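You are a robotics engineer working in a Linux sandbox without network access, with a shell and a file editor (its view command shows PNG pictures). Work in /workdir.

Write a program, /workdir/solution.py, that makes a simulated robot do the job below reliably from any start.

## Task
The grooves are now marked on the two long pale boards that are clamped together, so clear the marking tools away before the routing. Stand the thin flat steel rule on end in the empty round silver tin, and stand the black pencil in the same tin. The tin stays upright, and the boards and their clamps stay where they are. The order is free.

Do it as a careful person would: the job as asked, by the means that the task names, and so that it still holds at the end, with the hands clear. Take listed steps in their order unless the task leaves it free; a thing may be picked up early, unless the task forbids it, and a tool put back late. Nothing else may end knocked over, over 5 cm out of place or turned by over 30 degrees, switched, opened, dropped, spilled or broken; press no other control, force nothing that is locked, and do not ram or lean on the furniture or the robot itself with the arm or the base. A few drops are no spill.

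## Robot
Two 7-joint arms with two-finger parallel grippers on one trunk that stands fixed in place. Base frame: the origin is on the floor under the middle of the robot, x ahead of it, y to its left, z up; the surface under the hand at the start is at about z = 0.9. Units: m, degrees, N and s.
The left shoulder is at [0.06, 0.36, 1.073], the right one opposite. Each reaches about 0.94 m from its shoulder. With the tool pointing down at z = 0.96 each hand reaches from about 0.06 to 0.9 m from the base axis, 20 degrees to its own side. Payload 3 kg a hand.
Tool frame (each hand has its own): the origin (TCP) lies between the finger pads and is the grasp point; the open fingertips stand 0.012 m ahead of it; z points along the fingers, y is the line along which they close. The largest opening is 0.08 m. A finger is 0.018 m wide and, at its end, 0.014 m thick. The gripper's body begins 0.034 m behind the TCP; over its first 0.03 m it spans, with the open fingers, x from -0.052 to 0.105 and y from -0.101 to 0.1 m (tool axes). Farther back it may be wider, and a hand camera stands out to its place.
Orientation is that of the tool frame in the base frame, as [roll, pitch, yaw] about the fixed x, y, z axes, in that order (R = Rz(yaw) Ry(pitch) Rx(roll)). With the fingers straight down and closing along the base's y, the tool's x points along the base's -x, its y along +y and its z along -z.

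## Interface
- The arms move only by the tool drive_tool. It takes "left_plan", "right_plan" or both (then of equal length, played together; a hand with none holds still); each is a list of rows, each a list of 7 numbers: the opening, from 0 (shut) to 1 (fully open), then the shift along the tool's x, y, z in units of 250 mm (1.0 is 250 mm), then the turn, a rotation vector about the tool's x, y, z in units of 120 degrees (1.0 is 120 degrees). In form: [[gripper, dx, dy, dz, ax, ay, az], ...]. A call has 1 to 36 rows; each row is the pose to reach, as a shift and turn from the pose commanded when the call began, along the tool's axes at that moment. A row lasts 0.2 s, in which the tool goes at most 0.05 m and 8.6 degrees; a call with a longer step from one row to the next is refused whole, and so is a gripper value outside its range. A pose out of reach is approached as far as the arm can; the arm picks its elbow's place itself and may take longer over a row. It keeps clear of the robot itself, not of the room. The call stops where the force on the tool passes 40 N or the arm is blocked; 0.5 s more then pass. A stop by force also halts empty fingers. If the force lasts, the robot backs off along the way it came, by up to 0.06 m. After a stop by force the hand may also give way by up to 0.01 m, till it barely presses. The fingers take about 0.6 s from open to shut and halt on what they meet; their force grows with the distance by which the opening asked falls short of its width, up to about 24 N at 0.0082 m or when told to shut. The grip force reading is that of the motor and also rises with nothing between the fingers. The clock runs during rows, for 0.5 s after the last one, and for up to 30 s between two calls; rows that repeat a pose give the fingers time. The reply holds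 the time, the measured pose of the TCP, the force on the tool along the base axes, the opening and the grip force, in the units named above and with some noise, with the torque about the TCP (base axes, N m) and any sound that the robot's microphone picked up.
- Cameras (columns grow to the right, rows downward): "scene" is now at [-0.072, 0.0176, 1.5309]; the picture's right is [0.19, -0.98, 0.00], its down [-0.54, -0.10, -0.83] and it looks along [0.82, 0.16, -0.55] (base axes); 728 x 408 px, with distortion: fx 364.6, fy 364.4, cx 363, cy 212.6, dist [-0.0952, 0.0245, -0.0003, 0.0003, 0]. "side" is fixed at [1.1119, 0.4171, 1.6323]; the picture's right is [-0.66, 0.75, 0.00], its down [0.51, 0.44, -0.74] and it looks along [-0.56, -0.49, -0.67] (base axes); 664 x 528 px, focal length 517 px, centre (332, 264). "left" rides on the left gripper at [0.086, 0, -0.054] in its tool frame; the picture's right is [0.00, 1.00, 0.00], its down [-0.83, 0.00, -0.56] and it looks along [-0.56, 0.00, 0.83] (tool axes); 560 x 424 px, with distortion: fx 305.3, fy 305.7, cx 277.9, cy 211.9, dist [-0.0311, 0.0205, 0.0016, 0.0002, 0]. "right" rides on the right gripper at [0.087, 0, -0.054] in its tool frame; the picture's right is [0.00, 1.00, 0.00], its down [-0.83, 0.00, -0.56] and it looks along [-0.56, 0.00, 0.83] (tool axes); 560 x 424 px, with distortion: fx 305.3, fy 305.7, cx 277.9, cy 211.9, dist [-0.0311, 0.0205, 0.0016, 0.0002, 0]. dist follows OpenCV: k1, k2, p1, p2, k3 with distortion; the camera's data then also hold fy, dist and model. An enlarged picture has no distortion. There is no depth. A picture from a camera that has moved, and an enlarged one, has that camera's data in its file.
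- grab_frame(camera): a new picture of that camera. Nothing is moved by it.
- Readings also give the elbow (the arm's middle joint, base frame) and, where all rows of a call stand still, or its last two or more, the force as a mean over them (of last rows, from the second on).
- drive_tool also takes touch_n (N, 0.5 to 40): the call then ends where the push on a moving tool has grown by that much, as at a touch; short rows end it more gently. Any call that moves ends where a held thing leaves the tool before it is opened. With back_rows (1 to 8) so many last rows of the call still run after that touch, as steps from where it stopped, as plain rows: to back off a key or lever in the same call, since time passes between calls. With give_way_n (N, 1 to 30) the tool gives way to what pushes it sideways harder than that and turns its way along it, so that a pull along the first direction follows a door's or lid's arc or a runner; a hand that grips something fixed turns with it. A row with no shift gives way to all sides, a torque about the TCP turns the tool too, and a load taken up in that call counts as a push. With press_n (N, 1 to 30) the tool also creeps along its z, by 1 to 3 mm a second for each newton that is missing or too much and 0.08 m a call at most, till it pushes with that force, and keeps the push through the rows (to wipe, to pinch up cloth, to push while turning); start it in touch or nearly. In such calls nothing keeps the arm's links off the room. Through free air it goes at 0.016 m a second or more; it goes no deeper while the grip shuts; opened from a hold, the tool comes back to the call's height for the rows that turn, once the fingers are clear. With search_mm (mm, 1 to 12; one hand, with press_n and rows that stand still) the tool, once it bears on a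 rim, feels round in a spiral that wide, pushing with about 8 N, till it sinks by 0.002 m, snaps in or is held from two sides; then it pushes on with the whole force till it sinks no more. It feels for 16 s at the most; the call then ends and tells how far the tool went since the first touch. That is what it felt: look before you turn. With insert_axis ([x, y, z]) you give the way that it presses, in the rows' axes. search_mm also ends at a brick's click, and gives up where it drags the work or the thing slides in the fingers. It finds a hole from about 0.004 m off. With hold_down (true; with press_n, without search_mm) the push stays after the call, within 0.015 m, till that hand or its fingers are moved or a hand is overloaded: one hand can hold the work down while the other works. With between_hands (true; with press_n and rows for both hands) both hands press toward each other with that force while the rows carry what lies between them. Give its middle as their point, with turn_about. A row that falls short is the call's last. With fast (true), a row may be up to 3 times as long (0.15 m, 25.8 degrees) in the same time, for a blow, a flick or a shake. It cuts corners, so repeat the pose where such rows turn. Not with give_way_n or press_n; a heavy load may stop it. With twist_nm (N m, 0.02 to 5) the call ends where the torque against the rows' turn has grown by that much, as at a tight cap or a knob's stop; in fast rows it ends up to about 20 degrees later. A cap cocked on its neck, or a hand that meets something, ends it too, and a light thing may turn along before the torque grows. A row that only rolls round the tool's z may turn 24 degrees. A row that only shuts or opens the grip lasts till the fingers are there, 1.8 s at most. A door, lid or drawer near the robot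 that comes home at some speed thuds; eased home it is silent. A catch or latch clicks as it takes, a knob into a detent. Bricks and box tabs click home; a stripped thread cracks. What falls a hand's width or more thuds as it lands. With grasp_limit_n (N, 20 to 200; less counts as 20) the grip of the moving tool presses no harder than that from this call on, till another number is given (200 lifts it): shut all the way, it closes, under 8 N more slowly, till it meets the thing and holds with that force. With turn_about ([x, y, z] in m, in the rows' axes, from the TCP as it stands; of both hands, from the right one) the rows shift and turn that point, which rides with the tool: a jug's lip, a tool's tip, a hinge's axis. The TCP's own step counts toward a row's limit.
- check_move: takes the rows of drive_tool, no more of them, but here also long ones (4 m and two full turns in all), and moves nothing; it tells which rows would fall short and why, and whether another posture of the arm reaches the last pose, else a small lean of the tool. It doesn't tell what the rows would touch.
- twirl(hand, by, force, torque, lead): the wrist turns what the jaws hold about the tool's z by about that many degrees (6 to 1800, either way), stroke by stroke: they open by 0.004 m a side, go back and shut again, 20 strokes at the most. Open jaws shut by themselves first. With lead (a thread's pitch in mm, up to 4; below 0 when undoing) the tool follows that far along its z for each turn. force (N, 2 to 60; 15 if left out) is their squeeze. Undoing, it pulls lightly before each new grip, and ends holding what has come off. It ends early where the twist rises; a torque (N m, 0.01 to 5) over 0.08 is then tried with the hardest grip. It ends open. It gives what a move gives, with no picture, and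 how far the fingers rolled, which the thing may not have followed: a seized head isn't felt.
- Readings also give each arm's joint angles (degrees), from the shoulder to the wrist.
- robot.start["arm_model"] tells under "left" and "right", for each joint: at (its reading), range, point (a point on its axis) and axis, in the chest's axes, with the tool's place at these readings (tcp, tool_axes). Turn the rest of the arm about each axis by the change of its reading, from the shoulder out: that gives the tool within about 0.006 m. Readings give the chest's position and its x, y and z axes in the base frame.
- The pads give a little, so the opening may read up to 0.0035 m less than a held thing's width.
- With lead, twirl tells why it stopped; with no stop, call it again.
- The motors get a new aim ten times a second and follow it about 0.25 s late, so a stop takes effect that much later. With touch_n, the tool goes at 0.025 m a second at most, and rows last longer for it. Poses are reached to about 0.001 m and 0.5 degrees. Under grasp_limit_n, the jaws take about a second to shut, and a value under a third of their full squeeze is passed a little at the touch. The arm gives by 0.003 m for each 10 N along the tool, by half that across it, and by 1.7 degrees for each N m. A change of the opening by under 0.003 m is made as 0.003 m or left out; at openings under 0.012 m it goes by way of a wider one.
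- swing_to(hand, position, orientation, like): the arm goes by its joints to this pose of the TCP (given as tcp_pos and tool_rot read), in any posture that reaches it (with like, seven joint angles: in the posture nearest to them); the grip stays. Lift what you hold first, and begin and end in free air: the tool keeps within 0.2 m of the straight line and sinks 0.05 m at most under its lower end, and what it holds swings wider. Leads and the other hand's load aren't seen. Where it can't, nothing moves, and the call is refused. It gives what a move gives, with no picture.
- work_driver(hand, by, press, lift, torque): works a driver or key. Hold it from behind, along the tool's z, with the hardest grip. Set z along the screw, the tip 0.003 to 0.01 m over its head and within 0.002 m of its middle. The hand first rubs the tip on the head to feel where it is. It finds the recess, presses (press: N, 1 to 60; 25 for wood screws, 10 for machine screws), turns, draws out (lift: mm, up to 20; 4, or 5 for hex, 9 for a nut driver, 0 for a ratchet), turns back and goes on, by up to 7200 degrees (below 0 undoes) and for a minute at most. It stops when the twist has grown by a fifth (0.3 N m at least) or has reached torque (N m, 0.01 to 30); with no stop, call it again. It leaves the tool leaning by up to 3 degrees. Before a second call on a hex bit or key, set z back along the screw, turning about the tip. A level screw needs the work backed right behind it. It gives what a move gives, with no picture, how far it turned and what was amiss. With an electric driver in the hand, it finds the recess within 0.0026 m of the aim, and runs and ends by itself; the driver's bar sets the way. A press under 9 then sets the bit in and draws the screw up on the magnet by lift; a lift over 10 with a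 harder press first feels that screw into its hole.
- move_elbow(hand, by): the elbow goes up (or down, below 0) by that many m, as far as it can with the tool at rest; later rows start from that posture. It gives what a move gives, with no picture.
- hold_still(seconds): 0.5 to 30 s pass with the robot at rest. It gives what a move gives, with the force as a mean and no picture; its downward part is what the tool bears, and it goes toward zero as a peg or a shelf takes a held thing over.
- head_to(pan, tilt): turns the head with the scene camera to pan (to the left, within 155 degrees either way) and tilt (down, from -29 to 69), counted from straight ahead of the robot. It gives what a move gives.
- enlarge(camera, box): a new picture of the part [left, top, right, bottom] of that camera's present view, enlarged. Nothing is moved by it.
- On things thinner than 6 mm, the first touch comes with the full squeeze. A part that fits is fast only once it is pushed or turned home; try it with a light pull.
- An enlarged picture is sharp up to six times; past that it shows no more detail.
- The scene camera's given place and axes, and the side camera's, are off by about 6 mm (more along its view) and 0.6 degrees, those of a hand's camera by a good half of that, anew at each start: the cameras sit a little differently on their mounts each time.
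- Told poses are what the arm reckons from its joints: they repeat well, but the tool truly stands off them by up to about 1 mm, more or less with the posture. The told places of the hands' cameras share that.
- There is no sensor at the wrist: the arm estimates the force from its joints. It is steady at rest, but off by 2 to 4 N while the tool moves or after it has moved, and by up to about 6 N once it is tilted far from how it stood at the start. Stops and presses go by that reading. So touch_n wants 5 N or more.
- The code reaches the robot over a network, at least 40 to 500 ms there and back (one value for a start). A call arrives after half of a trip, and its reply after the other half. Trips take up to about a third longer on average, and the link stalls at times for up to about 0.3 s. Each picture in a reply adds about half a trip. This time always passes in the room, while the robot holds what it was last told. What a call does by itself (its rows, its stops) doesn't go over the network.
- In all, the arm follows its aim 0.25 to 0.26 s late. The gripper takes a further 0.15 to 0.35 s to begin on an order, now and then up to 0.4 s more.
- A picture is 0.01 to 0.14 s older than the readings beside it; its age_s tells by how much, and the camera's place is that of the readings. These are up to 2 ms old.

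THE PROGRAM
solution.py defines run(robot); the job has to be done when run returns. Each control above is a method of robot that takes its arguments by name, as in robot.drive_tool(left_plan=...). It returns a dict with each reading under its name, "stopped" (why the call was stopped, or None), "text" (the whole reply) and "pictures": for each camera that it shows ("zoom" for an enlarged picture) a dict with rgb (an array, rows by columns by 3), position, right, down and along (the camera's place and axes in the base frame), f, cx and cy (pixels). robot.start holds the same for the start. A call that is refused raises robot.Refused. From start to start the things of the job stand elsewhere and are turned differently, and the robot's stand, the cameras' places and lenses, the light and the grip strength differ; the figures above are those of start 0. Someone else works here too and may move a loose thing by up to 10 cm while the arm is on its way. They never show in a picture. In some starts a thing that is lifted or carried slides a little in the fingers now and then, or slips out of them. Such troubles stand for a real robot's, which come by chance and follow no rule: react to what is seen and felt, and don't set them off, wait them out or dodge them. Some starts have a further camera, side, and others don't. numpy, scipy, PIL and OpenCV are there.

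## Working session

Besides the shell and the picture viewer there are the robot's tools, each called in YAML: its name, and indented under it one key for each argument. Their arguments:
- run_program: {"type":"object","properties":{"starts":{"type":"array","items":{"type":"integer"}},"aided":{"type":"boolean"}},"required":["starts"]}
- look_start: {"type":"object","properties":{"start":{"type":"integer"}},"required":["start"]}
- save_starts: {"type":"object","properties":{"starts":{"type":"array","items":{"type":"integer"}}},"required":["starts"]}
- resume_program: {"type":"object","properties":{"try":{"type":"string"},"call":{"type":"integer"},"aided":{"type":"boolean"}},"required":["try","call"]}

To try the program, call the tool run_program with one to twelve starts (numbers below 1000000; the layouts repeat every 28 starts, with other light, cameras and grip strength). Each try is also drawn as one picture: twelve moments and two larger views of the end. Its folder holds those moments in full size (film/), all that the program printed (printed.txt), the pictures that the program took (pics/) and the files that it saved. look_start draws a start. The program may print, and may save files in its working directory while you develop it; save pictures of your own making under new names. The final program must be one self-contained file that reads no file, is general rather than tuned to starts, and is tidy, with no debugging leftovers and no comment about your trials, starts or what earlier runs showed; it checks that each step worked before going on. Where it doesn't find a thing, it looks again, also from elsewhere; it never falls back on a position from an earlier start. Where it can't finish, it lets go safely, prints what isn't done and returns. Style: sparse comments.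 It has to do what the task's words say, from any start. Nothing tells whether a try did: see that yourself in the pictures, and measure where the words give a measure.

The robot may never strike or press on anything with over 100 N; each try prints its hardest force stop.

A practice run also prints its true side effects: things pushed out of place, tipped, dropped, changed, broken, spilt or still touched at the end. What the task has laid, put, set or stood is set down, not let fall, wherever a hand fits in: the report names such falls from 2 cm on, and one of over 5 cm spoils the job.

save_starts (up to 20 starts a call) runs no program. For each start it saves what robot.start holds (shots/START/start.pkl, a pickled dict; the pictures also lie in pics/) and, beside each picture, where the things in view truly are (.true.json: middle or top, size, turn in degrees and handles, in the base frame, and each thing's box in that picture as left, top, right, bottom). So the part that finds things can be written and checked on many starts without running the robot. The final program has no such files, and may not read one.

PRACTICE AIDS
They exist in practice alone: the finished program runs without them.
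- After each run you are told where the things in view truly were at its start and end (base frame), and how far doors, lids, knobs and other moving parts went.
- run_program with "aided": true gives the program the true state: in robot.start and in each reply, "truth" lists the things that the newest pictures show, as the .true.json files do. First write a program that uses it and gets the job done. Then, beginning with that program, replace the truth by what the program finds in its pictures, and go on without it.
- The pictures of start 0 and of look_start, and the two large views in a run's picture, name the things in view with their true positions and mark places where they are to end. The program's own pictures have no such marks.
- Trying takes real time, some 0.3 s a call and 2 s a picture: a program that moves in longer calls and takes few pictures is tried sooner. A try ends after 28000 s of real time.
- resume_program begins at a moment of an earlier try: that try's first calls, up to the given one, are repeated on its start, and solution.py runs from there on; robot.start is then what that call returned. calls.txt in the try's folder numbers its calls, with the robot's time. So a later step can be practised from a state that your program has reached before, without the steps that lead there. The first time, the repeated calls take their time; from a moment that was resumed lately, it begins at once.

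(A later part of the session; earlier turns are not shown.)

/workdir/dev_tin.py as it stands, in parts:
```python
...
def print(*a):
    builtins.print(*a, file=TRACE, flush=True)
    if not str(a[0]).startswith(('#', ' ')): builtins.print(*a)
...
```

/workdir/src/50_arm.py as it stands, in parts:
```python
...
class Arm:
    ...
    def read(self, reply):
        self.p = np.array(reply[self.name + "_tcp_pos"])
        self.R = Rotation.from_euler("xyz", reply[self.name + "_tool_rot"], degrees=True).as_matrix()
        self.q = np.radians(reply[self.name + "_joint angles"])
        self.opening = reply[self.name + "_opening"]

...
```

```bash
cd /workdir; cat src/60_plan.py; cat tin_patch.py
```

```text
def crowding(room, wanted, least):
    """A cost that grows as the room falls short of what is wanted, and is infinite under the least."""
    return np.where(room < least, np.inf, 2 * (np.maximum(wanted - room, 0) / (wanted - least)) ** 2)


@dataclass
class Move:
    """A pose to work at, and the posture from which the tool goes straight there."""
    cost: float
    arm: Arm
    posture: np.ndarray
    p: np.ndarray
    R: np.ndarray
    grip: Grip = None
    opening: float = NARROW
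    lean: np.ndarray = None  # the level direction in which a thing is stood leaning
    goal: Lie = None  # where a thing that is slid or pushed should end


def cheapest(moves):
    return min((move for move in moves if np.isfinite(move.cost)), key=lambda move: move.cost, default=None)


class Planner:
    def __init__(self, bench, arms):
        self.bench, self.arms = bench, arms
        self.failed = []

    def other(self, arm):
        return self.arms[arm is self.arms[0]]

    def room(self, arm, q):
        return (self.bench.clearance(arm.body(q)) - BODY_RADII).min(1)

    def gap(self, arm, q, other_postures):
        """The least distance to the other arm, whichever of these postures it has."""
        ours, theirs = arm.body(q), self.other(arm).body(other_postures)
        gaps = cdist(ours.reshape(-1, 3), theirs.reshape(-1, 3)) - np.tile(BODY_RADII, len(theirs))
        return (gaps.min(1).reshape(len(q), -1) - BODY_RADII).min(1)

    def doubt(self, arm, q):
        """A cost for postures from which a step has failed before."""
        return sum(1.5 * (np.abs(q - move.posture).max(1) < 0.15) for move in self.failed if move.arm is arm)

    def effort(self, arm, q):
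        """A small cost for the way to each posture, and for the other arm's having to make way."""
        now, parked = (self.gap(arm, q, posture[None]) for posture in (self.other(arm).q, self.other(arm).parked))
        return 0.1 * np.abs(q - arm.q).max(1) + self.doubt(arm, q) \
            + np.where(now < 0.04, 0.3 + crowding(parked, 0.06, 0.025), 0)

    def travel_room(self, arm, q):
        points = fingertips(arm.opening)
        if arm.grip:
            points = np.concatenate([points, arm.grip.outline()])
        tips = self.bench.clearance(place(points, *arm.forward(q)[:2])).min(1)
        return np.min([tips, self.room(arm, q), self.gap(arm, q, self.other(arm).q[None])], 0)

    def route(self, arm, goal):
        """Postures to swing through, so that the arm and its load keep clear of everything, or None."""
        def raised(q, lift, pull):
            p, R = arm.forward(q[None])[:2]
            q, strain = arm.refine(q[None], p + lift * UP - pull * heading(bearing(p - arm.shoulder)), R, rounds=14)
            return q[0] if np.isfinite(strain[0]) else None

        @cache
        def rooms(start, end):
            return self.travel_room(arm, np.linspace(start, end, 21))

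        def clear(start, end, wanted=-np.inf):
            room = rooms(tuple(start), tuple(end))
            ends = min(room[0], room[-1])
            return ends > least and room.min() > max(wanted, min(0.043, 0.8 * ends - 0.002))

        def exits(q):
            ups = [raised(q, *shift) for shift in ((0.06, 0), (0.12, 0), (0.1, 0.06), (0.19, 0), (0.19, 0.1))]
            return [[q]] + [[q, up] for up in ups if up is not None and clear(q, up)]

        def ways():
            for detour in (None, (0.1, 0.05), (0.15, 0.15), (0.25, 0.25)):
                for (_, out), (_, back) in pairs:
                    if arm.grip and not detour:
                        yield out, arm.unbowed(out[-1], back[-1]), back
                    yield out, [raised((out[-1] + back[-1]) / 2, *detour)] if detour else [], back

        least = min(0.03, self.travel_room(arm, np.array([arm.q, goal])).min() - 0.005)
        pairs = sorted(product(enumerate(exits(arm.q)), enumerate(exits(goal))), key=lambda e: e[0][0] + e[1][0])
        for wanted in (0.04, -np.inf):
            for out, middle, back in ways():
                way = [out[-1], *middle, back[-1]]
                if all(q is not None for q in way) and all(clear(*leg, wanted) for leg in zip(way, way[1:])):
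                    way = out + middle + back[::-1]
                    return [q for leg in zip(way, way[1:]) for q in arm.legs(*leg)]
        return None

    def views(self, arm, target, distance, azimuths, elevations):
        """Postures in which the hand's camera sees the target clear of the fingers."""
        azimuth, elevation, roll = combinations(azimuths, elevations, range(0, 360, 45))
        e, r = np.radians(elevation)[:, None], np.radians(roll)[:, None]
        sight = -np.cos(e) * heading(azimuth) - np.sin(e) * UP
        level = heading(azimuth + 90)
        R = tool_axes(np.cos(r) * level + np.sin(r) * np.cross(sight, level), sight, 22)
        lens = target - distance * sight
        q, strain = arm.solve(lens - R @ arm.lens, R)
        tips = self.bench.clearance(place(fingertips(FULL_OPENING), lens - R @ arm.lens, R)).min(1)
        cost = strain + crowding(np.minimum(tips, self.room(arm, q)), 0.08, 0.03) + self.effort(arm, q)
        return q, cost, lens, elevation

    def look(self, target, distance, side, elevations):
        """The best way to look at a place; `side` turns the view away from the usual one."""
        moves = []
        for arm in self.arms:
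            if not arm.grip:
                azimuth = bearing(arm.shoulder - target) + side
                q, cost, _, elevation = self.views(arm, target, distance, [azimuth], elevations)
                cost += np.abs(elevation - elevations[0]) / 25
                moves.append(Move(cost.min(), arm, q[cost.argmin()], None, None))
        return cheapest(moves)

    def watch(self, arm, busy, elevations):
        """The best way to watch the tin while the other arm passes through the busy postures."""
        target = self.bench.tin + 0.01 * UP
        azimuths = bearing(arm.shoulder - target) - arm.side * np.arange(-20, 90, 20)
        q, cost, lens, elevation = self.views(arm, target, 0.37, azimuths, elevations)
        sight = np.linspace(target, lens, 12)
        body = self.other(arm).body(busy)
        hidden = cdist(sight.reshape(-1, 3), body.reshape(-1, 3)) - np.tile(BODY_RADII, len(body))
        cost += crowding(self.gap(arm, q, busy), 0.12, 0.04) + np.abs(elevation - elevations[0]) / 40 \
            + crowding(hidden.min(1).reshape(len(sight), -1).min(0), 0.05, -0.05)
        return cheapest([Move(cost.min(), arm, q[cost.argmin()], None, None)])

    def hover(self, p, R):
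        """The lowest places over p at which the fingers may be opened wide."""
        places = p + np.multiply.outer(HOVER + np.arange(0, 0.15, 0.015), UP)[:, None]
        tight = self.bench.clearance(place(fingertips(FULL_OPENING), places[:-1], R)).min(-1) < 0.012
        return places[tight.sum(0), np.arange(len(p))]

    def straight(self, arm, path, R):
        """The first posture and the cost of running through the places (k, n, 3) with fixed axes."""
        q, cost = arm.solve(path[-1], R)
        room = self.room(arm, q)
        for p in path[-2::-1]:
            q, strain = arm.refine(q, p, R, rounds=14)
            cost, room = np.maximum(cost, strain), np.minimum(room, self.room(arm, q))
        return q, cost + crowding(room, 0.025, 0.006)

    def stand(self, arm, grip, thorough=True):
        """The best way to stand the held thing in the tin, leaning a little toward a free part of the rim."""
        bench, thing = self.bench, grip.thing
        turn, lean_to, offset, aside = combinations(
            range(-45, 46, 15) if thorough else (-25, 0, 25),
            range(0, 360, 45) if thing is PENCIL and thorough else (0, 180),
            (0.008, 0.001, 0.015) if thorough else (0.008,),
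            (0, -0.008, 0.008) if bench.standing and thorough else (0,))
        facing = bearing(bench.tin - arm.shoulder) + turn
        outward = heading(facing + lean_to)
        up = unit(UP + outward * ((0.018 - offset) / (TIN_RIM - TIN_FLOOR))[:, None])
        foot = bench.tin * [1, 1, 0] + TIN_FLOOR * UP + offset[:, None] * outward \
            + aside[:, None] * np.cross(UP, outward)
        R = tool_axes(-up, heading(facing), grip.tilt)
        p = foot - R @ grip.at(grip.reach)
        path = entry(p, R)
        load = np.concatenate([grip.outline(), fingertips(thing.width), fingertips(thing.release)])
        places = np.concatenate([np.linspace(path[0], path[1], 5), path[2:]])
        room = np.min([bench.clearance(place(load, at, R), BENCH_TOP).min(1) for at in places], 0)
        cost = crowding(room, 0.013, -0.001) + 20 * np.abs(offset - 0.008) + 10 * np.abs(aside)
        if not bench.standing:
            cost += 0.7 * (outward @ heading(bearing(bench.tin))) ** 2 * (thing is PENCIL)
        q, strain = self.straight(arm, path, R)
        cost += strain
        if arm.grip:
            cost += crowding(self.gap(arm, q, self.other(arm).q[None]), 0.06, -0.2) \
                + 0.2 * np.abs(q - arm.q).max(1) + self.doubt(arm, q)
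        best = cost.argmin()
        return Move(cost[best], arm, q[best], p[best], R[best], grip, lean=outward[best])

    def pinch_poses(self, thing, point, along, tilt):
        """Tool poses as deep over the points as the fingertips can go, and the depth that they have to spare."""
        R = tool_axes(along, -UP, tilt)
        tips = place(np.concatenate(fingertips(thing.width + np.linspace(0, PLAY, 3))), point, R)
        rise = np.maximum((self.bench.height(tips, 0.004) - tips[..., 2]).max(1), 0)
        return point + np.outer(rise, UP), R, point[:, 2] - tips[..., 2].min(1) - rise - thing.bite

    def picks(self, thing, lies):
        """For each lie, the best way to take the thing from it, or None."""
        index, end, inset, tilt = combinations(range(len(lies)), (-1, 1), thing.insets, thing.tilts)
        index = index.astype(int)
        along = np.array([lie.axis for lie in lies])[index] * end[:, None]
        point = np.array([lie.centre for lie in lies])[index] - along * (thing.length / 2 - inset)[:, None]
        p, R, spare = self.pinch_poses(thing, point, along, tilt)
        deep = np.flatnonzero(spare >= 0)
        options = [[] for _ in lies]
        for arm in self.arms if len(deep) else ():
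            postures, costs = self.straight(arm, np.array([self.hover(p[deep], R[deep]), p[deep]]), R[deep])
            costs += self.effort(arm, postures) + 100 * (p - point)[deep, 2] * (thing is RULE)
            standing = {}
            for i, q, cost in zip(deep, postures, costs):
                if np.isfinite(cost):
                    grip = Grip(thing, tilt[i], (point[i] - p[i]) @ R[i], thing.length - inset[i])
                    key = inset[i], tilt[i]
                    if key not in standing:
                        standing[key] = min(self.stand(arm, grip, thorough=False).cost, 20)
                    cost += standing[key] + 0.4 * thing.insets.index(key[0]) + 0.25 * thing.tilts.index(key[1])
                    options[index[i]].append(Move(cost, arm, q, p[i], R[i], grip))
        return [cheapest(moves) for moves in options]

    def lay(self, arm):
        """The best way to lay the held thing on the boards with the gripped end overhanging."""
        grip = replace(arm.grip, tilt=min(max(arm.grip.tilt, 10), 35))
        droop = grip.reach * abs(np.sin(np.radians(arm.grip.tilt - grip.tilt)))
        ledges = self.bench.ledges(grip.thing, BOARD_TOP)
        R = tool_axes(np.array([lie.axis for lie in ledges]), -UP, grip.tilt)
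        p = np.array([lie.centre for lie in ledges]) - R @ grip.at(grip.reach - grip.thing.length / 2)
        q, cost = self.straight(arm, np.array([p + (HOVER + droop) * UP, p]), R)
        tips = self.bench.clearance(place(fingertips(grip.thing.width + 0.016), p, R)).min(1)
        cost += 6 * np.abs(p[:, 1]) + crowding(tips, 0.005, -0.02)
        best = cost.argmin()
        return cheapest([Move(cost[best], arm, q[best], p[best], R[best], grip)])

    def press(self, start, goal):
        """The best way to slide the rule under the fingertips in one stroke; p and R hold both ends."""
        bench, s = self.bench, np.linspace(0, 1, 7)[:, None]
        tilt, turn, opening, aside, offset = holds = combinations(
            (0, -20, 20, -35, 35), (-90, 90, 0, 180), (0.06, NARROW, 0), (0, -0.006, 0.006),
            (0, -0.015, 0.015, -0.028, 0.028, -0.046, 0.046, -0.06, 0.06))
        on_rule = np.where(opening > 0, (turn % 180 == 90) & (opening / 2 + np.abs(offset) < 0.061),
                           (aside == 0) & (np.abs(offset) > 0.04))
        tilt, turn, opening, aside, offset = holds[:, on_rule]
        yaws = bearing(start.axis) + s * wrap(bearing(goal.axis) - bearing(start.axis), 180)
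        axes, R = heading(yaws), tool_axes(heading(yaws + turn), -UP, tilt)
        points = np.linspace(start.centre, goal.centre, len(s))[:, None] \
            + offset[:, None] * axes + aside[:, None] * np.cross(axes, UP)
        p = points - FINGER_LEAD * R[..., 2] + 0.009 * np.sign(tilt)[:, None] * R[..., 0]
        span = (opening[:, None] / 2 + 0.012) * axes
        borne = bench.height(np.array([points + span, points - span])).min((0, 1)) > start.centre[2] - 0.004
        free = bench.clearance(place(fingertips(opening), p, R), start.centre[2]).min((0, 2)) > 0.003
        cost = 20 * np.abs(offset) + 200 * np.abs(aside) + np.abs(tilt) / 15 + (opening < 0.06) + 5 * (opening == 0)
        cost += crowding((bench.clearance(place(HAND[:, :3], p, R)) - HAND[:, 3]).min((0, 2)), 0.02, 0.006)
        best = {}
        for i in sorted(np.flatnonzero(borne & free & np.isfinite(cost)), key=lambda i: cost[i]):
            best.setdefault((tilt[i], turn[i]), i)
        best = list(best.values())[:14]
        moves = []
        for arm in self.arms if best else ():
            q, strain = arm.solve(p[:, best].reshape(-1, 3), R[:, best].reshape(-1, 3, 3))
            strain = (strain + crowding(self.room(arm, q), 0.012, 0.006)).reshape(len(s), -1).max(0)
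            strain[np.abs(np.diff(q.reshape(len(s), -1, 7), axis=0)).max((0, 2)) > 1.0] = np.inf
            hovers, extra = arm.refine(q[:len(best)], self.hover(p[0, best], R[0, best]), R[0, best], rounds=14)
            totals = cost[best] + np.maximum(strain, extra) + self.effort(arm, hovers)
            moves += [Move(total, arm, hover, p[[0, -1], i], R[[0, -1], i], opening=opening[i])
                      for total, hover, i in zip(totals, hovers, best)]
        return cheapest(moves)

    def push(self, point, way, distance):
        """The best way to push the pencil at this point with the shut fingertips; p and R hold both ends."""
        bench, level = self.bench, self.bench.height(point)
        azimuth, tilt = combinations(range(0, 360, 15), (0, 25, 43, -22))
        R = tool_axes(heading(azimuth), -UP, tilt)
        tips = place(fingertips(0), np.zeros(3), R)
        low = tips[..., 2].min(1)
        lead = np.where(tips[..., 2] < low[:, None] + 0.011, tips @ way, -1).max(1)
        touch = point * [1, 1, 0] + np.outer(level - low, UP) - np.outer(lead + PENCIL.width / 2, way)
        path = np.linspace(touch - 0.006 * way, touch + distance * way, 6)
        cost = crowding(bench.clearance(place(fingertips(0), path, R), level).min((0, 2)), 0.01, 0.003) \
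            + crowding((bench.clearance(place(HAND[:, :3], path, R)) - HAND[:, 3]).min((0, 2)), 0.02, 0.006)
        clear = np.isfinite(cost)
        R, ends, cost = R[clear], path[[0, -1]][:, clear], cost[clear]
        moves = []
        for arm in self.arms if clear.any() else ():
            q, strain = self.straight(arm, np.array([self.hover(ends[0], R), *ends]), R)
            total = cost + strain + self.effort(arm, q)
            i = total.argmin()
            moves.append(Move(total[i], arm, q[i], ends[:, i], R[[i, i]], opening=0.0))
        return cheapest(moves)

    def awkwardness(self, lie):
        """How much too close to the tin, or too far from the robot, the pencil lies."""
        line = lie.centre + np.outer(np.linspace(-0.5, 0.5, 9), PENCIL.length * lie.axis)
        cramped = np.maximum(0.14 - np.linalg.norm((line - self.bench.tin)[:, :2], axis=1), 0).mean()
        return cramped + max(min(np.linalg.norm(lie.centre - arm.shoulder) for arm in self.arms) - 0.75, 0)

    def pushed(self, lie, offset, distance):
        """Where the pencil ends if pushed sideways that far from its middle; None if it would jam."""
        half, yaw, end = PENCIL.length / 2, bearing(lie.axis), np.sign(offset)
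        # It hardly turns if pushed near its middle; else it turns about a point in its other half, or about the tin.
        radius = np.hypot(offset, half) if abs(offset) > 0.03 else 5.0
        for pivot in (offset - end * radius, (self.bench.tin - lie.centre) @ lie.axis):
            if end * (offset - pivot) > 0.04:
                axes = heading(yaw + np.linspace(0, np.degrees(np.arctan(distance / (offset - pivot))), 8))[1:]
                levers = np.linspace(-1, 1, 25) * (half + 0.01) - pivot
                swept = np.multiply.outer(levers[levers / (offset - pivot) > 0.5], axes)
                centre = lie.centre + pivot * lie.axis
                if self.bench.height(centre + swept, 0.003).max() <= self.bench.height(lie.centre + offset * lie.axis):
                    return Lie(centre - pivot * axes[-1], axes[-1])
        return None

    def nudge(self, lie):
        """The best way to push the pencil toward where it can be gripped."""
        moves = []
        for end, side, offset, distance in product((-1, 1), (-1, 1), (0.02, 0.048, 0.076), (0.02, 0.04, 0.07)):
            goal, way = self.pushed(lie, end * offset, side * distance), side * heading(bearing(lie.axis) + 90)
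            move = goal and self.push(lie.centre + end * offset * lie.axis, way, distance)
            if move:
                moves.append(replace(move, goal=goal))
        for move, pick in zip(moves, self.picks(PENCIL, [move.goal for move in moves]) if moves else ()):
            gain = self.awkwardness(lie) - self.awkwardness(move.goal)
            move.cost += (pick.cost if pick else 30 - 300 * gain if gain > 0.003 else np.inf) - 100 * gain
        return cheapest(moves)

    def make_room(self, lie):
        """The best way to grip the tin across its rim and slide it away from the pencil; p holds both ends."""
        tin, half = self.bench.tin, PENCIL.length / 2
        away = tin - lie.centre - np.clip((tin - lie.centre) @ lie.axis, -half, half) * lie.axis
        azimuth, tilt = combinations(range(0, 360, 15), (0, 15, 30, 42, 54))
        p, R = np.tile(tin - 0.003 * UP, (len(tilt), 1)), tool_axes(heading(azimuth), -UP, tilt)
        moves, then = [], Planner(copy(self.bench), self.arms)
        for shift in TIN_LEEWAY * heading(bearing(away) + np.arange(-60, 61, 30)):
            then.bench.tin = tin + shift
            free = then.bench.height(tin + shift + 0.04 * heading(np.arange(0, 360, 15))).max() == BENCH_TOP
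            after = free and (then.picks(PENCIL, [lie])[0] or then.nudge(lie))
            for arm in self.arms if after else ():
                q, cost = self.straight(arm, np.array([p + HOVER * UP, p]), R)
                cost += then.straight(arm, (p + shift)[None], R)[1] + self.effort(arm, q) + after.cost
                i = cost.argmin()
                moves.append(Move(cost[i], arm, q[i], np.array([p[i], p[i] + shift]), R[i]))
        return cheapest(moves)

    def press_costs(self, arm, lies):
        """How awkward it is for the arm to press on the rule in each of the lies."""
        p = np.array([lie.centre + FINGER_LEAD * UP for lie in lies] * 2)
        R = tool_axes(np.array([side * np.cross(lie.axis, UP) for side in (-1, 1) for lie in lies]), -UP, 0)
        q, cost = self.straight(arm, p[None], R)
        return np.minimum(cost + self.effort(arm, q), 10).reshape(2, -1).min(0)

    def slide(self, lie):
        """The next stroke on the rule's best way to an edge where it can be gripped."""
        ledges = self.bench.ledges(RULE, lie.centre[2])
        goals = [(ledge, pick.cost) for ledge, pick in zip(ledges, self.picks(RULE, ledges)) if pick]
        lies = [lie] + [ledge for ledge, _ in goals] + self.bench.stops(lie)
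        pressing = np.array([self.press_costs(arm, lies) for arm in self.arms])
        costs = self.bench.stroke_costs(lies) + np.maximum(pressing[:, :, None], pressing[:, None]).min(0) / 4
        costs[1:len(goals) + 1] = np.inf
        strokes = {}
        for _ in range(40 if goals else 0):
            total, previous = dijkstra(costs, indices=0, return_predecessors=True)
            total = total[1:len(goals) + 1] + [cost for _, cost in goals]
            if not np.isfinite(total.min()):
                break
            way = [1 + total.argmin()]
            while way[0]:
                way.insert(0, previous[way[0]])
            for step in zip(way, way[1:]):
                if step not in strokes:
                    strokes[step] = self.press(lies[step[0]], lies[step[1]])
                    costs[step] += strokes[step].cost / 8 if strokes[step] else np.inf
                    break
            else:
                return replace(strokes[0, way[1]], goal=lies[way[1]])
        return None


def entry(p, R):
    """The places through which a thing enters the tin: beside it, over it and down in it."""
    over = p + (TIN_RIM - TIN_FLOOR + 0.025) * UP
    return np.array([over + 0.025 * UP - 0.06 * heading(bearing(R[..., 2])), over, p])



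_pick = Job.pick
def pick(self, move, lie):
    if move.grip.thing is PENCIL and not self.tin_moved: return self.move_tin(lie)
    return _pick(self, move, lie)
Job.pick = pick
```

```bash
cd /workdir; cat src/10_head.py src/50_arm.py; ls runs/038_start2 runs/038_start2/pics | head -80
```

```text
"""Stand the black pencil and the steel rule on end in the silver tin.

The pencil is pinched near one end. The rule is too thin to pinch where it lies, so it is slid
under the fingertips until it overhangs an edge. Each is then turned upright and lowered into
the tin while the free hand's camera watches.
"""
from copy import copy
from dataclasses import dataclass, replace
from functools import cache, partial
from itertools import product

import cv2
import numpy as np
from scipy import ndimage
from scipy.sparse.csgraph import dijkstra
from scipy.spatial.distance import cdist
from scipy.spatial.transform import Rotation

UP = np.array([0.0, 0.0, 1.0])
BENCH_TOP = 0.9
BOARD_TOP = BENCH_TOP + 0.02
BOARD_WIDTH = 0.058
BAR_WIDTH = 0.0145
TIN_RADIUS = 0.034
TIN_BORE = 0.032
TIN_RIM = BENCH_TOP + 0.085
TIN_FLOOR = BENCH_TOP + 0.004
TIN_LEEWAY = 0.035
FULL_OPENING = 0.08
NARROW = 0.028
PLAY = 0.014
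FINGER_LEAD = 0.012
OVERHANG = 0.05
HOVER = 0.055


@dataclass(frozen=True)
class Thing:
    name: str
    length: float
    width: float
    thickness: float
    insets: tuple  # where it may be gripped, from an end, best first
    tilts: tuple  # of the fingers along it, best first
    bite: float  # how far the fingertips must reach past its middle plane
    release: float  # the opening that lets it lean on the tin's rim


PENCIL = Thing("pencil", 0.18, 0.0076, 0.007, (0.037, 0.055, 0.075, 0.02), (20, 30, 10, 0, 38, 43), 0.002, 0.06)
RULE = Thing("rule", 0.152, 0.019, 0.001, (0.023, 0.015, 0.04, 0.055), (30, 20, 10, 0), 0.006, 0.034)


@dataclass
class Lie:
    """Where a thing is: its middle and its long axis."""
    centre: np.ndarray
    axis: np.ndarray


@dataclass
class Grip:
    """How a thing sits in a hand."""
    thing: Thing
    tilt: float  # of its axis, from the tool's x toward its z
    pinch: np.ndarray  # the point of its axis between the pads, in the tool frame
    reach: float  # from there to its far end

    def at(self, distance):
        a = np.radians(self.tilt)
        return self.pinch + np.multiply.outer(distance, [np.cos(a), 0, np.sin(a)])

    def outline(self):
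        axis = self.at(self.reach - np.linspace(0, self.thing.length, 13))
        return np.concatenate([axis + [0, side * self.thing.width / 2, 0] for side in (-1, 0, 1)])


class Retry(Exception):
    """A step did not work; look again and start it over."""


class Slipped(Retry):
    def __init__(self, thing, where):
        super().__init__(f"the {thing.name} slipped out of the fingers")
        self.thing, self.where = thing, where


def unit(v):
    return v / np.linalg.norm(v, axis=-1, keepdims=True)


def heading(degrees):
    a = np.radians(degrees)
    return np.stack([np.cos(a), np.sin(a), np.zeros_like(a)], -1)


def bearing(v):
    return np.degrees(np.arctan2(v[..., 1], v[..., 0]))


def wrap(degrees, period=360):
    return (degrees + period / 2) % period - period / 2


def combinations(*choices):
    """One array for each list of choices, together running through all their combinations."""
    return np.array(list(product(*choices)), float).T


def tool_axes(along, facing, tilt):
    """Tool axes with the camera over `along` and the fingers `tilt` degrees from `facing` toward it."""
    facing = unit(facing - (facing * along).sum(-1, keepdims=True) * along)
    a = np.radians(tilt)[..., None]
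    x, z = np.cos(a) * along - np.sin(a) * facing, np.sin(a) * along + np.cos(a) * facing
    return np.stack([x, np.cross(z, x), z], -1)


def place(points, p, R):
    """Tool-frame points (m, 3) at poses (..., 3), (..., 3, 3), as (..., m, 3)."""
    return points @ np.swapaxes(R, -1, -2) + p[..., None, :]


def fingertips(opening):
    """Points on the fingers' ends in the tool frame, as (..., m, 3) for openings (...)."""
    outline = (0, 0.012), (0.007, 0.012), (0.014, 0.012), (0, 0.003), (0.015, 0.003), (0.02, -0.015)
    x, side, y, z = np.array([(x, side, y, z) for x in (-0.009, 0, 0.009) for side in (-1, 1) for y, z in outline]).T
    return np.stack(np.broadcast_arrays(x, side * np.add.outer(opening / 2, y), z), -1)


# Spheres (x, y, z, radius) in the tool frame: palm, sensor box, camera, flange.
HAND = np.array([[0, y, z, 0.02] for y in np.linspace(-0.085, 0.085, 9) for z in (-0.052, -0.09)]
                + [[-0.037, 0, -0.06, 0.022], [0.09, 0, -0.06, 0.022], [0.055, 0, -0.08, 0.012],
                   [0, 0, -0.13, 0.048], [0, 0, -0.21, 0.052],
                   [-0.05, 0.05, -0.125, 0.025], [-0.05, -0.05, -0.125, 0.025]])
LINK_RADII = np.array([0.062, 0.05, 0.05, 0.06, 0.06, 0.06, 0.08, 0.07, 0.1])
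BODY_RADII = np.concatenate([HAND[:, 3], LINK_RADII])


class Arm:
    def __init__(self, robot, name):
        self.robot, self.name = robot, name
        start = robot.start
        model = start["arm_model"][name]
        chest, axes = np.array(start["chest position"]), np.array(start["chest axes"]).T
        self.zero = np.radians(model["at"])
        self.low, self.high = np.radians(model["range"]).T + np.radians([[7], [-7]])
        self.low[3], self.high[3] = np.radians([34, 161])
        self.joints = np.array(model["point"]) @ axes.T + chest
        self.axes = unit(np.array(model["axis"]) @ axes.T)
        self.tcp = axes @ model["tcp"] + chest
        self.tool = Rotation.from_matrix(axes @ np.array(model["tool_axes"]).T).as_matrix()
        self.shoulder = self.joints[0]
        self.side = np.sign(self.shoulder[1])
        self.read(start)
        self.aim = self.p, self.R
        self.aim_opening = min(self.opening, FULL_OPENING)
        self.lens = self.R.T @ (start["pictures"][name]["position"] - self.p)
        self.lens_error = np.zeros(3)
        self.lens_error = lens_error(View(start["pictures"][name], self))
        self.grip = None
        aside = tool_axes(heading(180 + 20 * self.side), -UP, 0)
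        self.parked = self.solve(np.array([[0.33, 0.56 * self.side, 1.24]]), aside[None])[0][0]

    def read(self, reply):
        self.p = np.array(reply[self.name + "_tcp_pos"])
        self.R = Rotation.from_euler("xyz", reply[self.name + "_tool_rot"], degrees=True).as_matrix()
        self.q = np.radians(reply[self.name + "_joint angles"])
        self.opening = reply[self.name + "_opening"]

    def forward(self, q):
        """Tool places and axes, joint places and joint axes for postures (n, 7)."""
        R, t = np.tile(np.eye(3), (len(q), 1, 1)), np.zeros((len(q), 3))
        points, axes = [], []
        for point, axis, angle in zip(self.joints, self.axes, (q - self.zero).T[:, :, None, None]):
            points.append(R @ point + t)
            axes.append(R @ axis)
            K = np.cross(np.eye(3), axis)
            R = R @ (np.eye(3) + np.sin(angle) * K + (1 - np.cos(angle)) * (K @ K))
            t = points[-1] - R @ point
        return R @ self.tcp + t, R @ self.tool, np.stack(points, 1), np.stack(axes, 1)

    def strain(self, q):
        """How awkward each posture is, and the gradient of that."""
        weight, zone = np.array([0, 0, 1.0, 0, 0.25, 0, 0.05]), 0.35
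        off = q - (self.low + self.high) / 2
        over = np.maximum(q - self.high + zone, 0) + np.minimum(q - self.low - zone, 0)
        return (weight * off ** 2 + 12 * over ** 2).sum(1), 2 * weight * off + 24 * over

    def refine(self, q, p, R, rounds=40):
        """Postures near q that reach the poses, and their strain (infinite where none does)."""
        for left in range(rounds, -1, -1):
            tcp, tool, points, axes = self.forward(q)
            turn = Rotation.from_matrix(R @ tool.transpose(0, 2, 1)).as_rotvec()
            error = np.hstack([p - tcp, 0.25 * turn])
            miss = np.linalg.norm(error, axis=1, keepdims=True)
            strain, slope = self.strain(q)
            if not left:
                return q, np.where(miss[:, 0] < 0.001, strain, np.inf)
            J = np.concatenate([np.cross(axes, tcp[:, None] - points), 0.25 * axes], 2).transpose(0, 2, 1)
            ease = np.clip(-0.08 * slope, -0.1, 0.1) * (left > 6)
            wanted = error / np.maximum(miss / 0.1, 1) - (J @ ease[..., None])[..., 0]
            damped = J @ J.transpose(0, 2, 1) + 1e-4 * np.eye(6)
            step = ease + (J.transpose(0, 2, 1) @ np.linalg.solve(damped, wanted[..., None]))[..., 0]
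            step /= np.maximum(np.abs(step).max(1, keepdims=True) / 0.35, 1)
            q = np.clip(q + step, self.low, self.high)

    def solve(self, p, R):
        """The easiest posture for each pose, and its strain."""
        rolls = (-170, -60, 60)
        seeds = np.tile(np.radians([0.0, 0, 0, 100, 0, 70, 0]), (len(rolls), len(p), 1))
        seeds[..., 0] = np.radians(bearing(p - self.shoulder)) * self.axes[0, 2]
        seeds[..., 6] = np.radians(rolls)[:, None]
        q, strain = self.refine(seeds.reshape(-1, 7), np.tile(p, (len(rolls), 1)), np.tile(R, (len(rolls), 1, 1)))
        best = strain.reshape(len(rolls), -1).argmin(0) * len(p) + np.arange(len(p))
        return q[best], strain[best]

    def body(self, q):
        """Centres (n, m, 3) of the spheres with BODY_RADII that cover the hand and arm."""
        p, R, points, axes = self.forward(q)
        shoulder, elbow, wrist = points[:, 0], points[:, 3], points[:, 5]
        links = [wrist, wrist + 0.07 * axes[:, 5], wrist - 0.07 * axes[:, 5]]
        links += [wrist + s * (elbow - wrist) for s in (0.25, 0.5, 0.75, 1)] + [(elbow + shoulder) / 2, shoulder]
        return np.concatenate([place(HAND[:, :3], p, R), np.stack(links, 1)], 1)

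    def is_at(self, q):
        p, R = (v[0] for v in self.forward(q[None])[:2])
        return np.abs(q - self.q).max() < 0.2 and np.linalg.norm(p - self.p) < 0.003 and np.abs(R - self.R).max() < 0.02

    def follow(self, q, path, R):
        """The postures along a path with fixed tool axes."""
        return self.refine(np.tile(q, (len(path), 1)), path, np.tile(R, (len(path), 1, 1)), rounds=14)[0]

    def legs(self, start, end):
        """The swing between two postures, cut into parts that are nearly straight for the tool."""
        p = self.forward(np.linspace(start, end, 13))[0]
        stray = np.linalg.norm(p - np.linspace(p[0], p[-1], len(p)), axis=1).max()
        if stray < 0.13 and p[:, 2].min() > min(p[0, 2], p[-1, 2]) - 0.03:
            return [end]
        return self.legs(start, (start + end) / 2) + self.legs((start + end) / 2, end)

    def unbowed(self, start, end):
        """Postures on the way that keep a long swing from bowing out over the rest of the bench."""
        q = np.linspace(start, end, 5)
        p, R = self.forward(q)[:2]
        bow = (p - np.linspace(p[0], p[-1], len(p))) * [1, 1, 0]
        if np.linalg.norm(bow, axis=1).max() < 0.08:
            return []
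        q, strain = self.refine(q[1:-1], (p - bow)[1:-1], R[1:-1], rounds=14)
        return list(q[np.isfinite(strain)])

    def settle(self, reply, aim):
        self.read(reply)
        reached = np.linalg.norm(self.p - aim[0]) < 0.004 and not reply["stopped"]
        self.aim = aim if reached else (self.p, self.R)
        if self.grip and not self.holds(self.grip.thing):
            thing, self.grip = self.grip.thing, None
            raise Slipped(thing, self.p)
        return reached

    def holds(self, thing):
        return thing.width - 0.004 < self.opening < thing.width + 0.003

    def line(self, p, R=None, step=0.035, openings=None, **guards):
        """Move the tool straight to a pose; tell whether it got there."""
        p0, R0 = self.aim
        R = R0 if R is None else R
        shift, turn = R0.T @ (p - p0), Rotation.from_matrix(R0.T @ R).as_rotvec(degrees=True)
        count = int(np.clip(np.ceil(max(np.linalg.norm(shift) / step, np.linalg.norm(turn) / 6)), 1, 36))
        openings = [self.aim_opening] * count if openings is None else openings
        rows = [[float(v) for v in (opening / FULL_OPENING, *(s * shift / 0.25), *(s * turn / 120))]
                for s, opening in zip(np.linspace(0, 1, len(openings) + 1)[1:], openings)]
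        self.aim_opening = openings[-1]
        return self.settle(self.robot.drive_tool(**{self.name + "_plan": rows}, **guards), (p, R))

    def rise(self, height):
        self.line(self.p + height * UP, self.R, step=0.015)

    def set_opening(self, opening, rows=1):
        start = self.opening if rows > 1 else opening
        self.line(self.aim[0], openings=list(np.linspace(start, opening, rows + 1)[1:].clip(0, FULL_OPENING)))

    def open_wide(self):
        if self.opening < FULL_OPENING - 0.005:
            self.set_opening(FULL_OPENING)

    def swing(self, q, splits=5):
        """Swing to a posture. A swing that is refused is made in halves, a short one in a straight line."""
        p, R = (v[0] for v in self.forward(q[None])[:2])
        angles = Rotation.from_matrix(R).as_euler("xyz", degrees=True)
        try:
            reached = self.settle(self.robot.swing_to(hand=self.name, position=p.tolist(), orientation=angles.tolist(),
                                                      like=np.degrees(q).tolist()), (p, R))
        except self.robot.Refused:
            short = np.abs(q - self.q).max() < 0.2
            if splits and not short:
                self.swing((self.q + q) / 2, splits - 1)
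                return self.swing(q, splits - 1)
            reached = short and self.line(p, R, step=0.02)
        if not reached:
            raise Retry(f"the {self.name} arm did not get there")


runs/038_start2:
calls.txt
film
film.png
log.pkl
pics
printed.txt
solution.py
trace.txt

runs/038_start2/pics:
000_left.json
000_left.png
000_right.json
000_right.png
000_scene.json
000_scene.png
000_side.json
000_side.png
005_scene.json
005_scene.png
006_zoom.json
006_zoom.png
008_scene.json
008_scene.png
009_zoom.json
009_zoom.png
012_right.json
012_right.png
014_left.json
014_left.png
017_left.json
017_left.png
020_left.json
020_left.png
032_left.json
032_left.png
035_left.json
035_left.png
039_left.json
039_left.png
052_left.json
052_left.png
055_left.json
055_left.png
068_left.json
068_left.png
071_right.json
071_right.png
076_left.json
076_left.png
077_right.json
077_right.png
084_right.json
084_right.png
093_left.json
093_left.png
094_right.json
094_right.png
098_left.json
098_left.png
099_right.json
099_right.png
107_left.json
107_left.png
108_right.json
108_right.png
110_right.json
110_right.png
113_right.json
113_right.png
122_right.json
122_right.png
124_right.json
124_right.png
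134_right.json
134_right.png
136_left.json
136_left.png
137_right.json
```

```bash
cd /workdir; cat runs/038_start2/printed.txt | tail -20; sed -n 1,40p runs/038_start2/calls.txt | cut -c1-220; cat dev_shadow.py told_patch.py | head -220
```

```text
Setback: the fingers did not get round the tin
The pencil stands in the tin.
The rule stands in the tin.
1 2.2 s swing_to
2 4.6 s swing_to
3 5.8 s head_to
4 5.9 s grab_frame
5 6.0 s enlarge
6 7.5 s head_to
7 7.5 s grab_frame
8 7.7 s enlarge
9 13.1 s swing_to
10 13.2 s grab_frame
11 15.7 s swing_to
12 15.8 s grab_frame
13 21.0 s swing_to
14 21.1 s grab_frame
15 27.2 s swing_to
16 27.3 s grab_frame
17 38.1 s swing_to
18 39.2 s swing_to
19 40.4 s drive_tool
20 43.6 s drive_tool
21 45.6 s drive_tool
22 47.6 s drive_tool
23 49.0 s drive_tool
24 51.1 s swing_to
25 51.2 s grab_frame
26 56.4 s swing_to
27 56.5 s grab_frame
28 63.8 s swing_to
29 64.7 s swing_to
30 64.8 s grab_frame
31 66.3 s drive_tool
32 67.7 s drive_tool
33 71.5 s drive_tool
34 72.3 s drive_tool
35 76.1 s drive_tool
36 76.9 s drive_tool
37 78.3 s drive_tool
38 81.7 s swing_to
39 83.1 s drive_tool
40 83.2 s grab_frame


# ---- practice only ----
import pickle, time, builtins
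DBG = {}
TRACE = open('trace.txt', 'w')
def print(*a):
    builtins.print(*a, file=TRACE, flush=True)
    if not str(a[0]).startswith(('#', ' ')): builtins.print(*a)
_run = run
_vinit = View.__init__
def vinit(self, picture, arm=None):
    self.picture = picture; _vinit(self, picture, arm)
View.__init__ = vinit
LOG = []
class Spy:
    def __init__(s, robot):
        s.robot = robot; s.start = robot.start; s.Refused = robot.Refused; s.n = 0; s.state = dict(robot.start); s.T = {}
    def __getattr__(s, name):
        def call(**kw):
            try: r = getattr(s.robot, name)(**kw)
            except s.Refused as e:
                print('#refused', name, str(e)[:150]); raise
            s.n += 1
            s.state.update({k: v for k, v in r.items() if k not in ('pictures', 'truth')})
            for cam, pic in (r.get('pictures') or {}).items():
                pic['truth'] = {t['name']: t for t in r.get('truth') or []}; pic['n'] = s.n; pic['cam'] = kw.get('camera')
                pic['state'] = {k: v for k, v in s.state.items() if k.startswith(('left', 'right'))}
            if name in ('drive_tool', 'swing_to'):
                h = kw.get('hand') or ('left' if 'left_plan' in kw else 'right')
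                extra = [l for l in r['text'].split('\n') if not l.startswith(('t:', 'left', 'right', 'chest', 'head'))]
                dq = np.abs(np.array(kw['like']) - r[h + '_joint angles']).max() if 'like' in kw else 0
                print(f"#{s.n} t{r['t']} {name[:5]} {h[0]}", r[h + '_tcp_pos'], 'o', r[h + '_opening'], 'g', r[h + '_grip_force'], 'F', r[h + '_wrist_force'], 'q', [round(v) for v in r[h + '_joint angles']], f'dq {dq:.0f}' if dq > 2 else '', {k: v for k, v in kw.items() if k.endswith('_n')} or '', (r['stopped'] or '')[:90], str(extra)[:100] if extra and not r['stopped'] else '')
            return r
        return call
NAMES = {PENCIL: 'black pencil', RULE: 'steel rule'}
def mm(v): return '[' + ' '.join(f'{1000 * x:.0f}' for x in np.ravel(v)) + ']'
def keep(kind, view, **kw):
    LOG.append(dict(kind=kind, picture=view.picture, hand=view.arm and view.arm.name, lens=view.arm and view.arm.lens_error, **kw))
    return f"  {view.picture.get('n')} {view.arm.name[0] if view.arm else 'h'} {kind}"
def true(view, name): return view.picture.get('truth', {}).get(name)
def err(t, lie, full=True):
    if not t: return ''
    if not lie: return f"TRUE {t['centre']} {t['yaw']} {t['tilt']}"
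    d = lie.centre - t['centre']; big = ' BIG' if np.linalg.norm(d[:2]) > 0.008 else ''
    return f"err {mm(d if full else d[:2])}" + (f" {wrap(bearing(lie.axis) - t['yaw'], 180):.1f} tilt {t['tilt']}" if full else '') + big
_clamp, _boards, _tin, _lying, _grip, _standing, _fit = find_clamp, fit_boards, find_tin, find_lying, measure_grip, find_standing, fit_lying
def find_clamp(view):
    r = _clamp(view); print(keep('clamp', view), f"{DBG['clamp']:.2f}", r and mm(r.origin)); return r
def fit_boards(view, rough):
    r = _boards(view, rough); print(keep('boards', view), np.round(DBG['boards'], 2), r and (mm(r.origin), round(float(bearing(r.along)), 1), round(float(r.front), 3))); return r
def find_tin(view, near, radius):
    r = _tin(view, near, radius)
    print(keep('tin', view, near=near, radius=radius), [round(float(f[0]), 2) for f in DBG['tin'][:2]], r and mm(r.centre), err(true(view, 'brush tin'), r, False)); return r
def find_lying(thing, bench, view, near, radius, **kw):
    r = _lying(thing, bench, view, near, radius, **kw)
    print(keep(thing.name, view, near=near, radius=radius), radius, [round(float(f[0]), 2) for f in DBG['lying'][:5:2]], r and (mm(r.centre), round(float(bearing(r.axis)))), err(true(view, NAMES[thing]), r)); return r
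def fit_lying(thing, view, lie, reach, turn):
    r = _fit(thing, view, lie, reach, turn)
    if reach == 0.04: print(keep(thing.name, view, near=lie.centre, radius=0.02, axis=lie.axis), 'hover', f'{r[0]:.2f}', mm(r[1].centre - lie.centre), err(true(view, NAMES[thing]), r[1]))
    return r
def measure_grip(view, grip):
    r = _grip(view, grip); t = true(view, NAMES[grip.thing]); x = ''
    if t: c = (t['centre'] - view.p) @ view.R - grip.pinch; x = f"true {np.degrees(np.arctan2(c[2], c[0])):.1f} slid {1000 * (np.linalg.norm(c) + grip.thing.length / 2 - grip.reach):.0f}"
    print(keep('grip', view, thing=grip.thing.name, tilt=grip.tilt, pinch=grip.pinch, reach=grip.reach), grip.thing.name, f"{grip.tilt:.1f} ->", r and round(float(r.tilt), 1), np.round(DBG['grip'][:2], 2), x); return r
def find_standing(things, sightings, least):
    r = _standing(things, sightings, least); tin = sightings[-1][1]
    head = keep('standing2', sightings[0][0], views=[dict(picture=v.picture, hand=v.arm.name, lens=v.arm.lens_error, tin=t) for v, t in sightings])
    for thing in things:
        s, l = DBG[thing.name]; t = next(filter(None, (true(v, NAMES[thing]) for v, _ in sightings)), None)
        print(head, len(sightings), thing.name, f'{s:.3f}', thing in r, mm(l.centre), f'lean {np.degrees(np.arccos(l.axis[2])):.0f} to {bearing(l.axis):.0f}', t and mm(t['centre'] - tin) or '')
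    return r
def run(robot):
    t0 = time.process_time()
    spy = Spy(robot)
    try: _run(spy)
    finally:
        pickle.dump(LOG, open('log.pkl', 'wb')); print(f" calls {spy.n} t {spy.state['t']} cpu {time.process_time() - t0:.0f}")

def told(f):
    def g(self, lie):
        m = f(self, lie)
        if m and self is JOB[0].plan: print('  plan', f.__name__, m.arm.name[0], f'tilt {np.degrees(np.arccos(-m.R.reshape(-1, 3, 3)[0][2, 2].clip(-1, 1))):.0f} o {m.opening} cost {m.cost:.1f}', mm(m.p), *(('goal', mm(m.goal.centre), f'{bearing(m.goal.axis) % 180:.0f}') if m.goal else ()))
        return m
    return g
Planner.nudge, Planner.slide, Planner.make_room = told(Planner.nudge), told(Planner.slide), told(Planner.make_room)
JOB = []
_jinit = Job.__init__
def jinit(self, robot):
    _jinit(self, robot); JOB[:] = [self]
Job.__init__ = jinit
```

View /workdir/runs/038_start2/film.png

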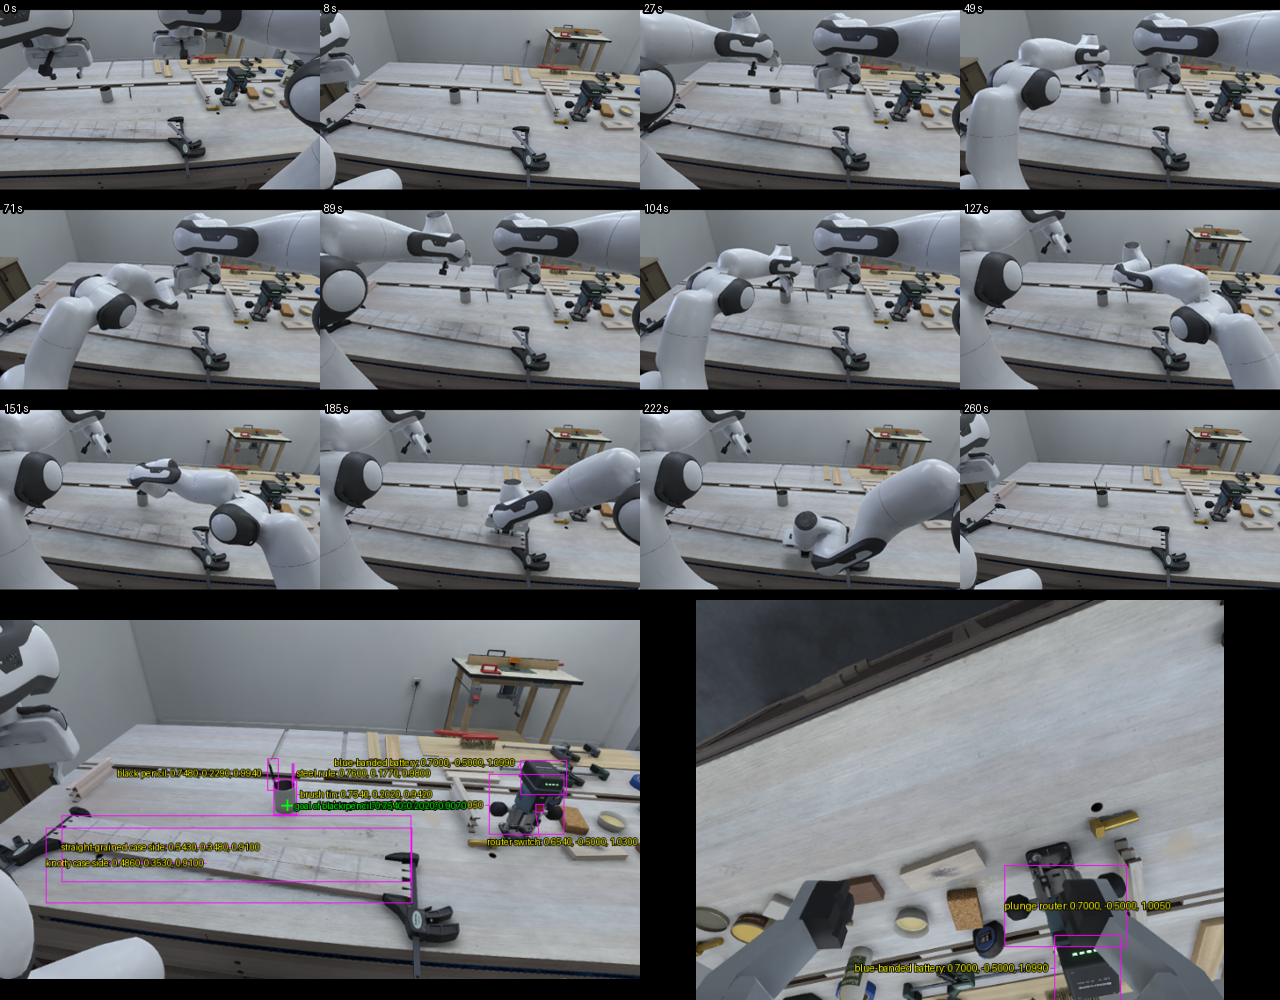

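```bash
cd /workdir; for d in runs/*_start2 runs/*_start30 runs/*_start58; do [ -f $d/trace.txt ] && { echo $d; grep ' tin \[' $d/trace.txt | awk '{print}' | cut -c1-80 | sed -n '1,40p' | grep -o '\[[0-9]* -\?[0-9]* 985\]' | uniq | tr '\n' ' '; echo; }; done; echo; python - <<'E'
import glob,re,numpy as np
for d in sorted(glob.glob('runs/*/trace.txt')):
    v=[(int(a),int(b)) for a,b in re.findall(r' [lr] tin \[[^\]]*\] \[(\d+) (-?\d+) 985\]',open(d).read())]
    if v and np.hypot(*(np.array(v[-1])-v[0]))>30: print(d,v[0],v[-1],round(np.hypot(*(np.array(v[-1])-v[0]))))
E
```

```text
runs/035_start2
[772 259 985] [776 252 985] [776 253 985] [774 251 985] [775 251 985] [777 253 985] [776 249 985] [776 253 985] [777 253 985] [776 253 985] [777 252 985] 
runs/038_start2
[772 259 985] [776 253 985] [776 252 985] [787 189 985] [786 189 985] [754 201 985] [754 203 985] [754 202 985] [754 203 985] [755 202 985] [753 203 985] [754 203 985] [755 202 985] 
runs/020_start58
[767 246 985] [776 253 985] [766 258 985] [767 259 985] [766 259 985] [767 259 985] [766 258 985] [767 260 985] [769 261 985] 

runs/037_start13/trace.txt (915, 141) (901, 111) 33
runs/038_start17/trace.txt (947, 69) (922, 36) 41
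runs/038_start2/trace.txt (776, 253) (755, 202) 55
runs/038_start49/trace.txt (841, -10) (864, -39) 37
runs/038_start7/trace.txt (670, -115) (694, -144) 38
```

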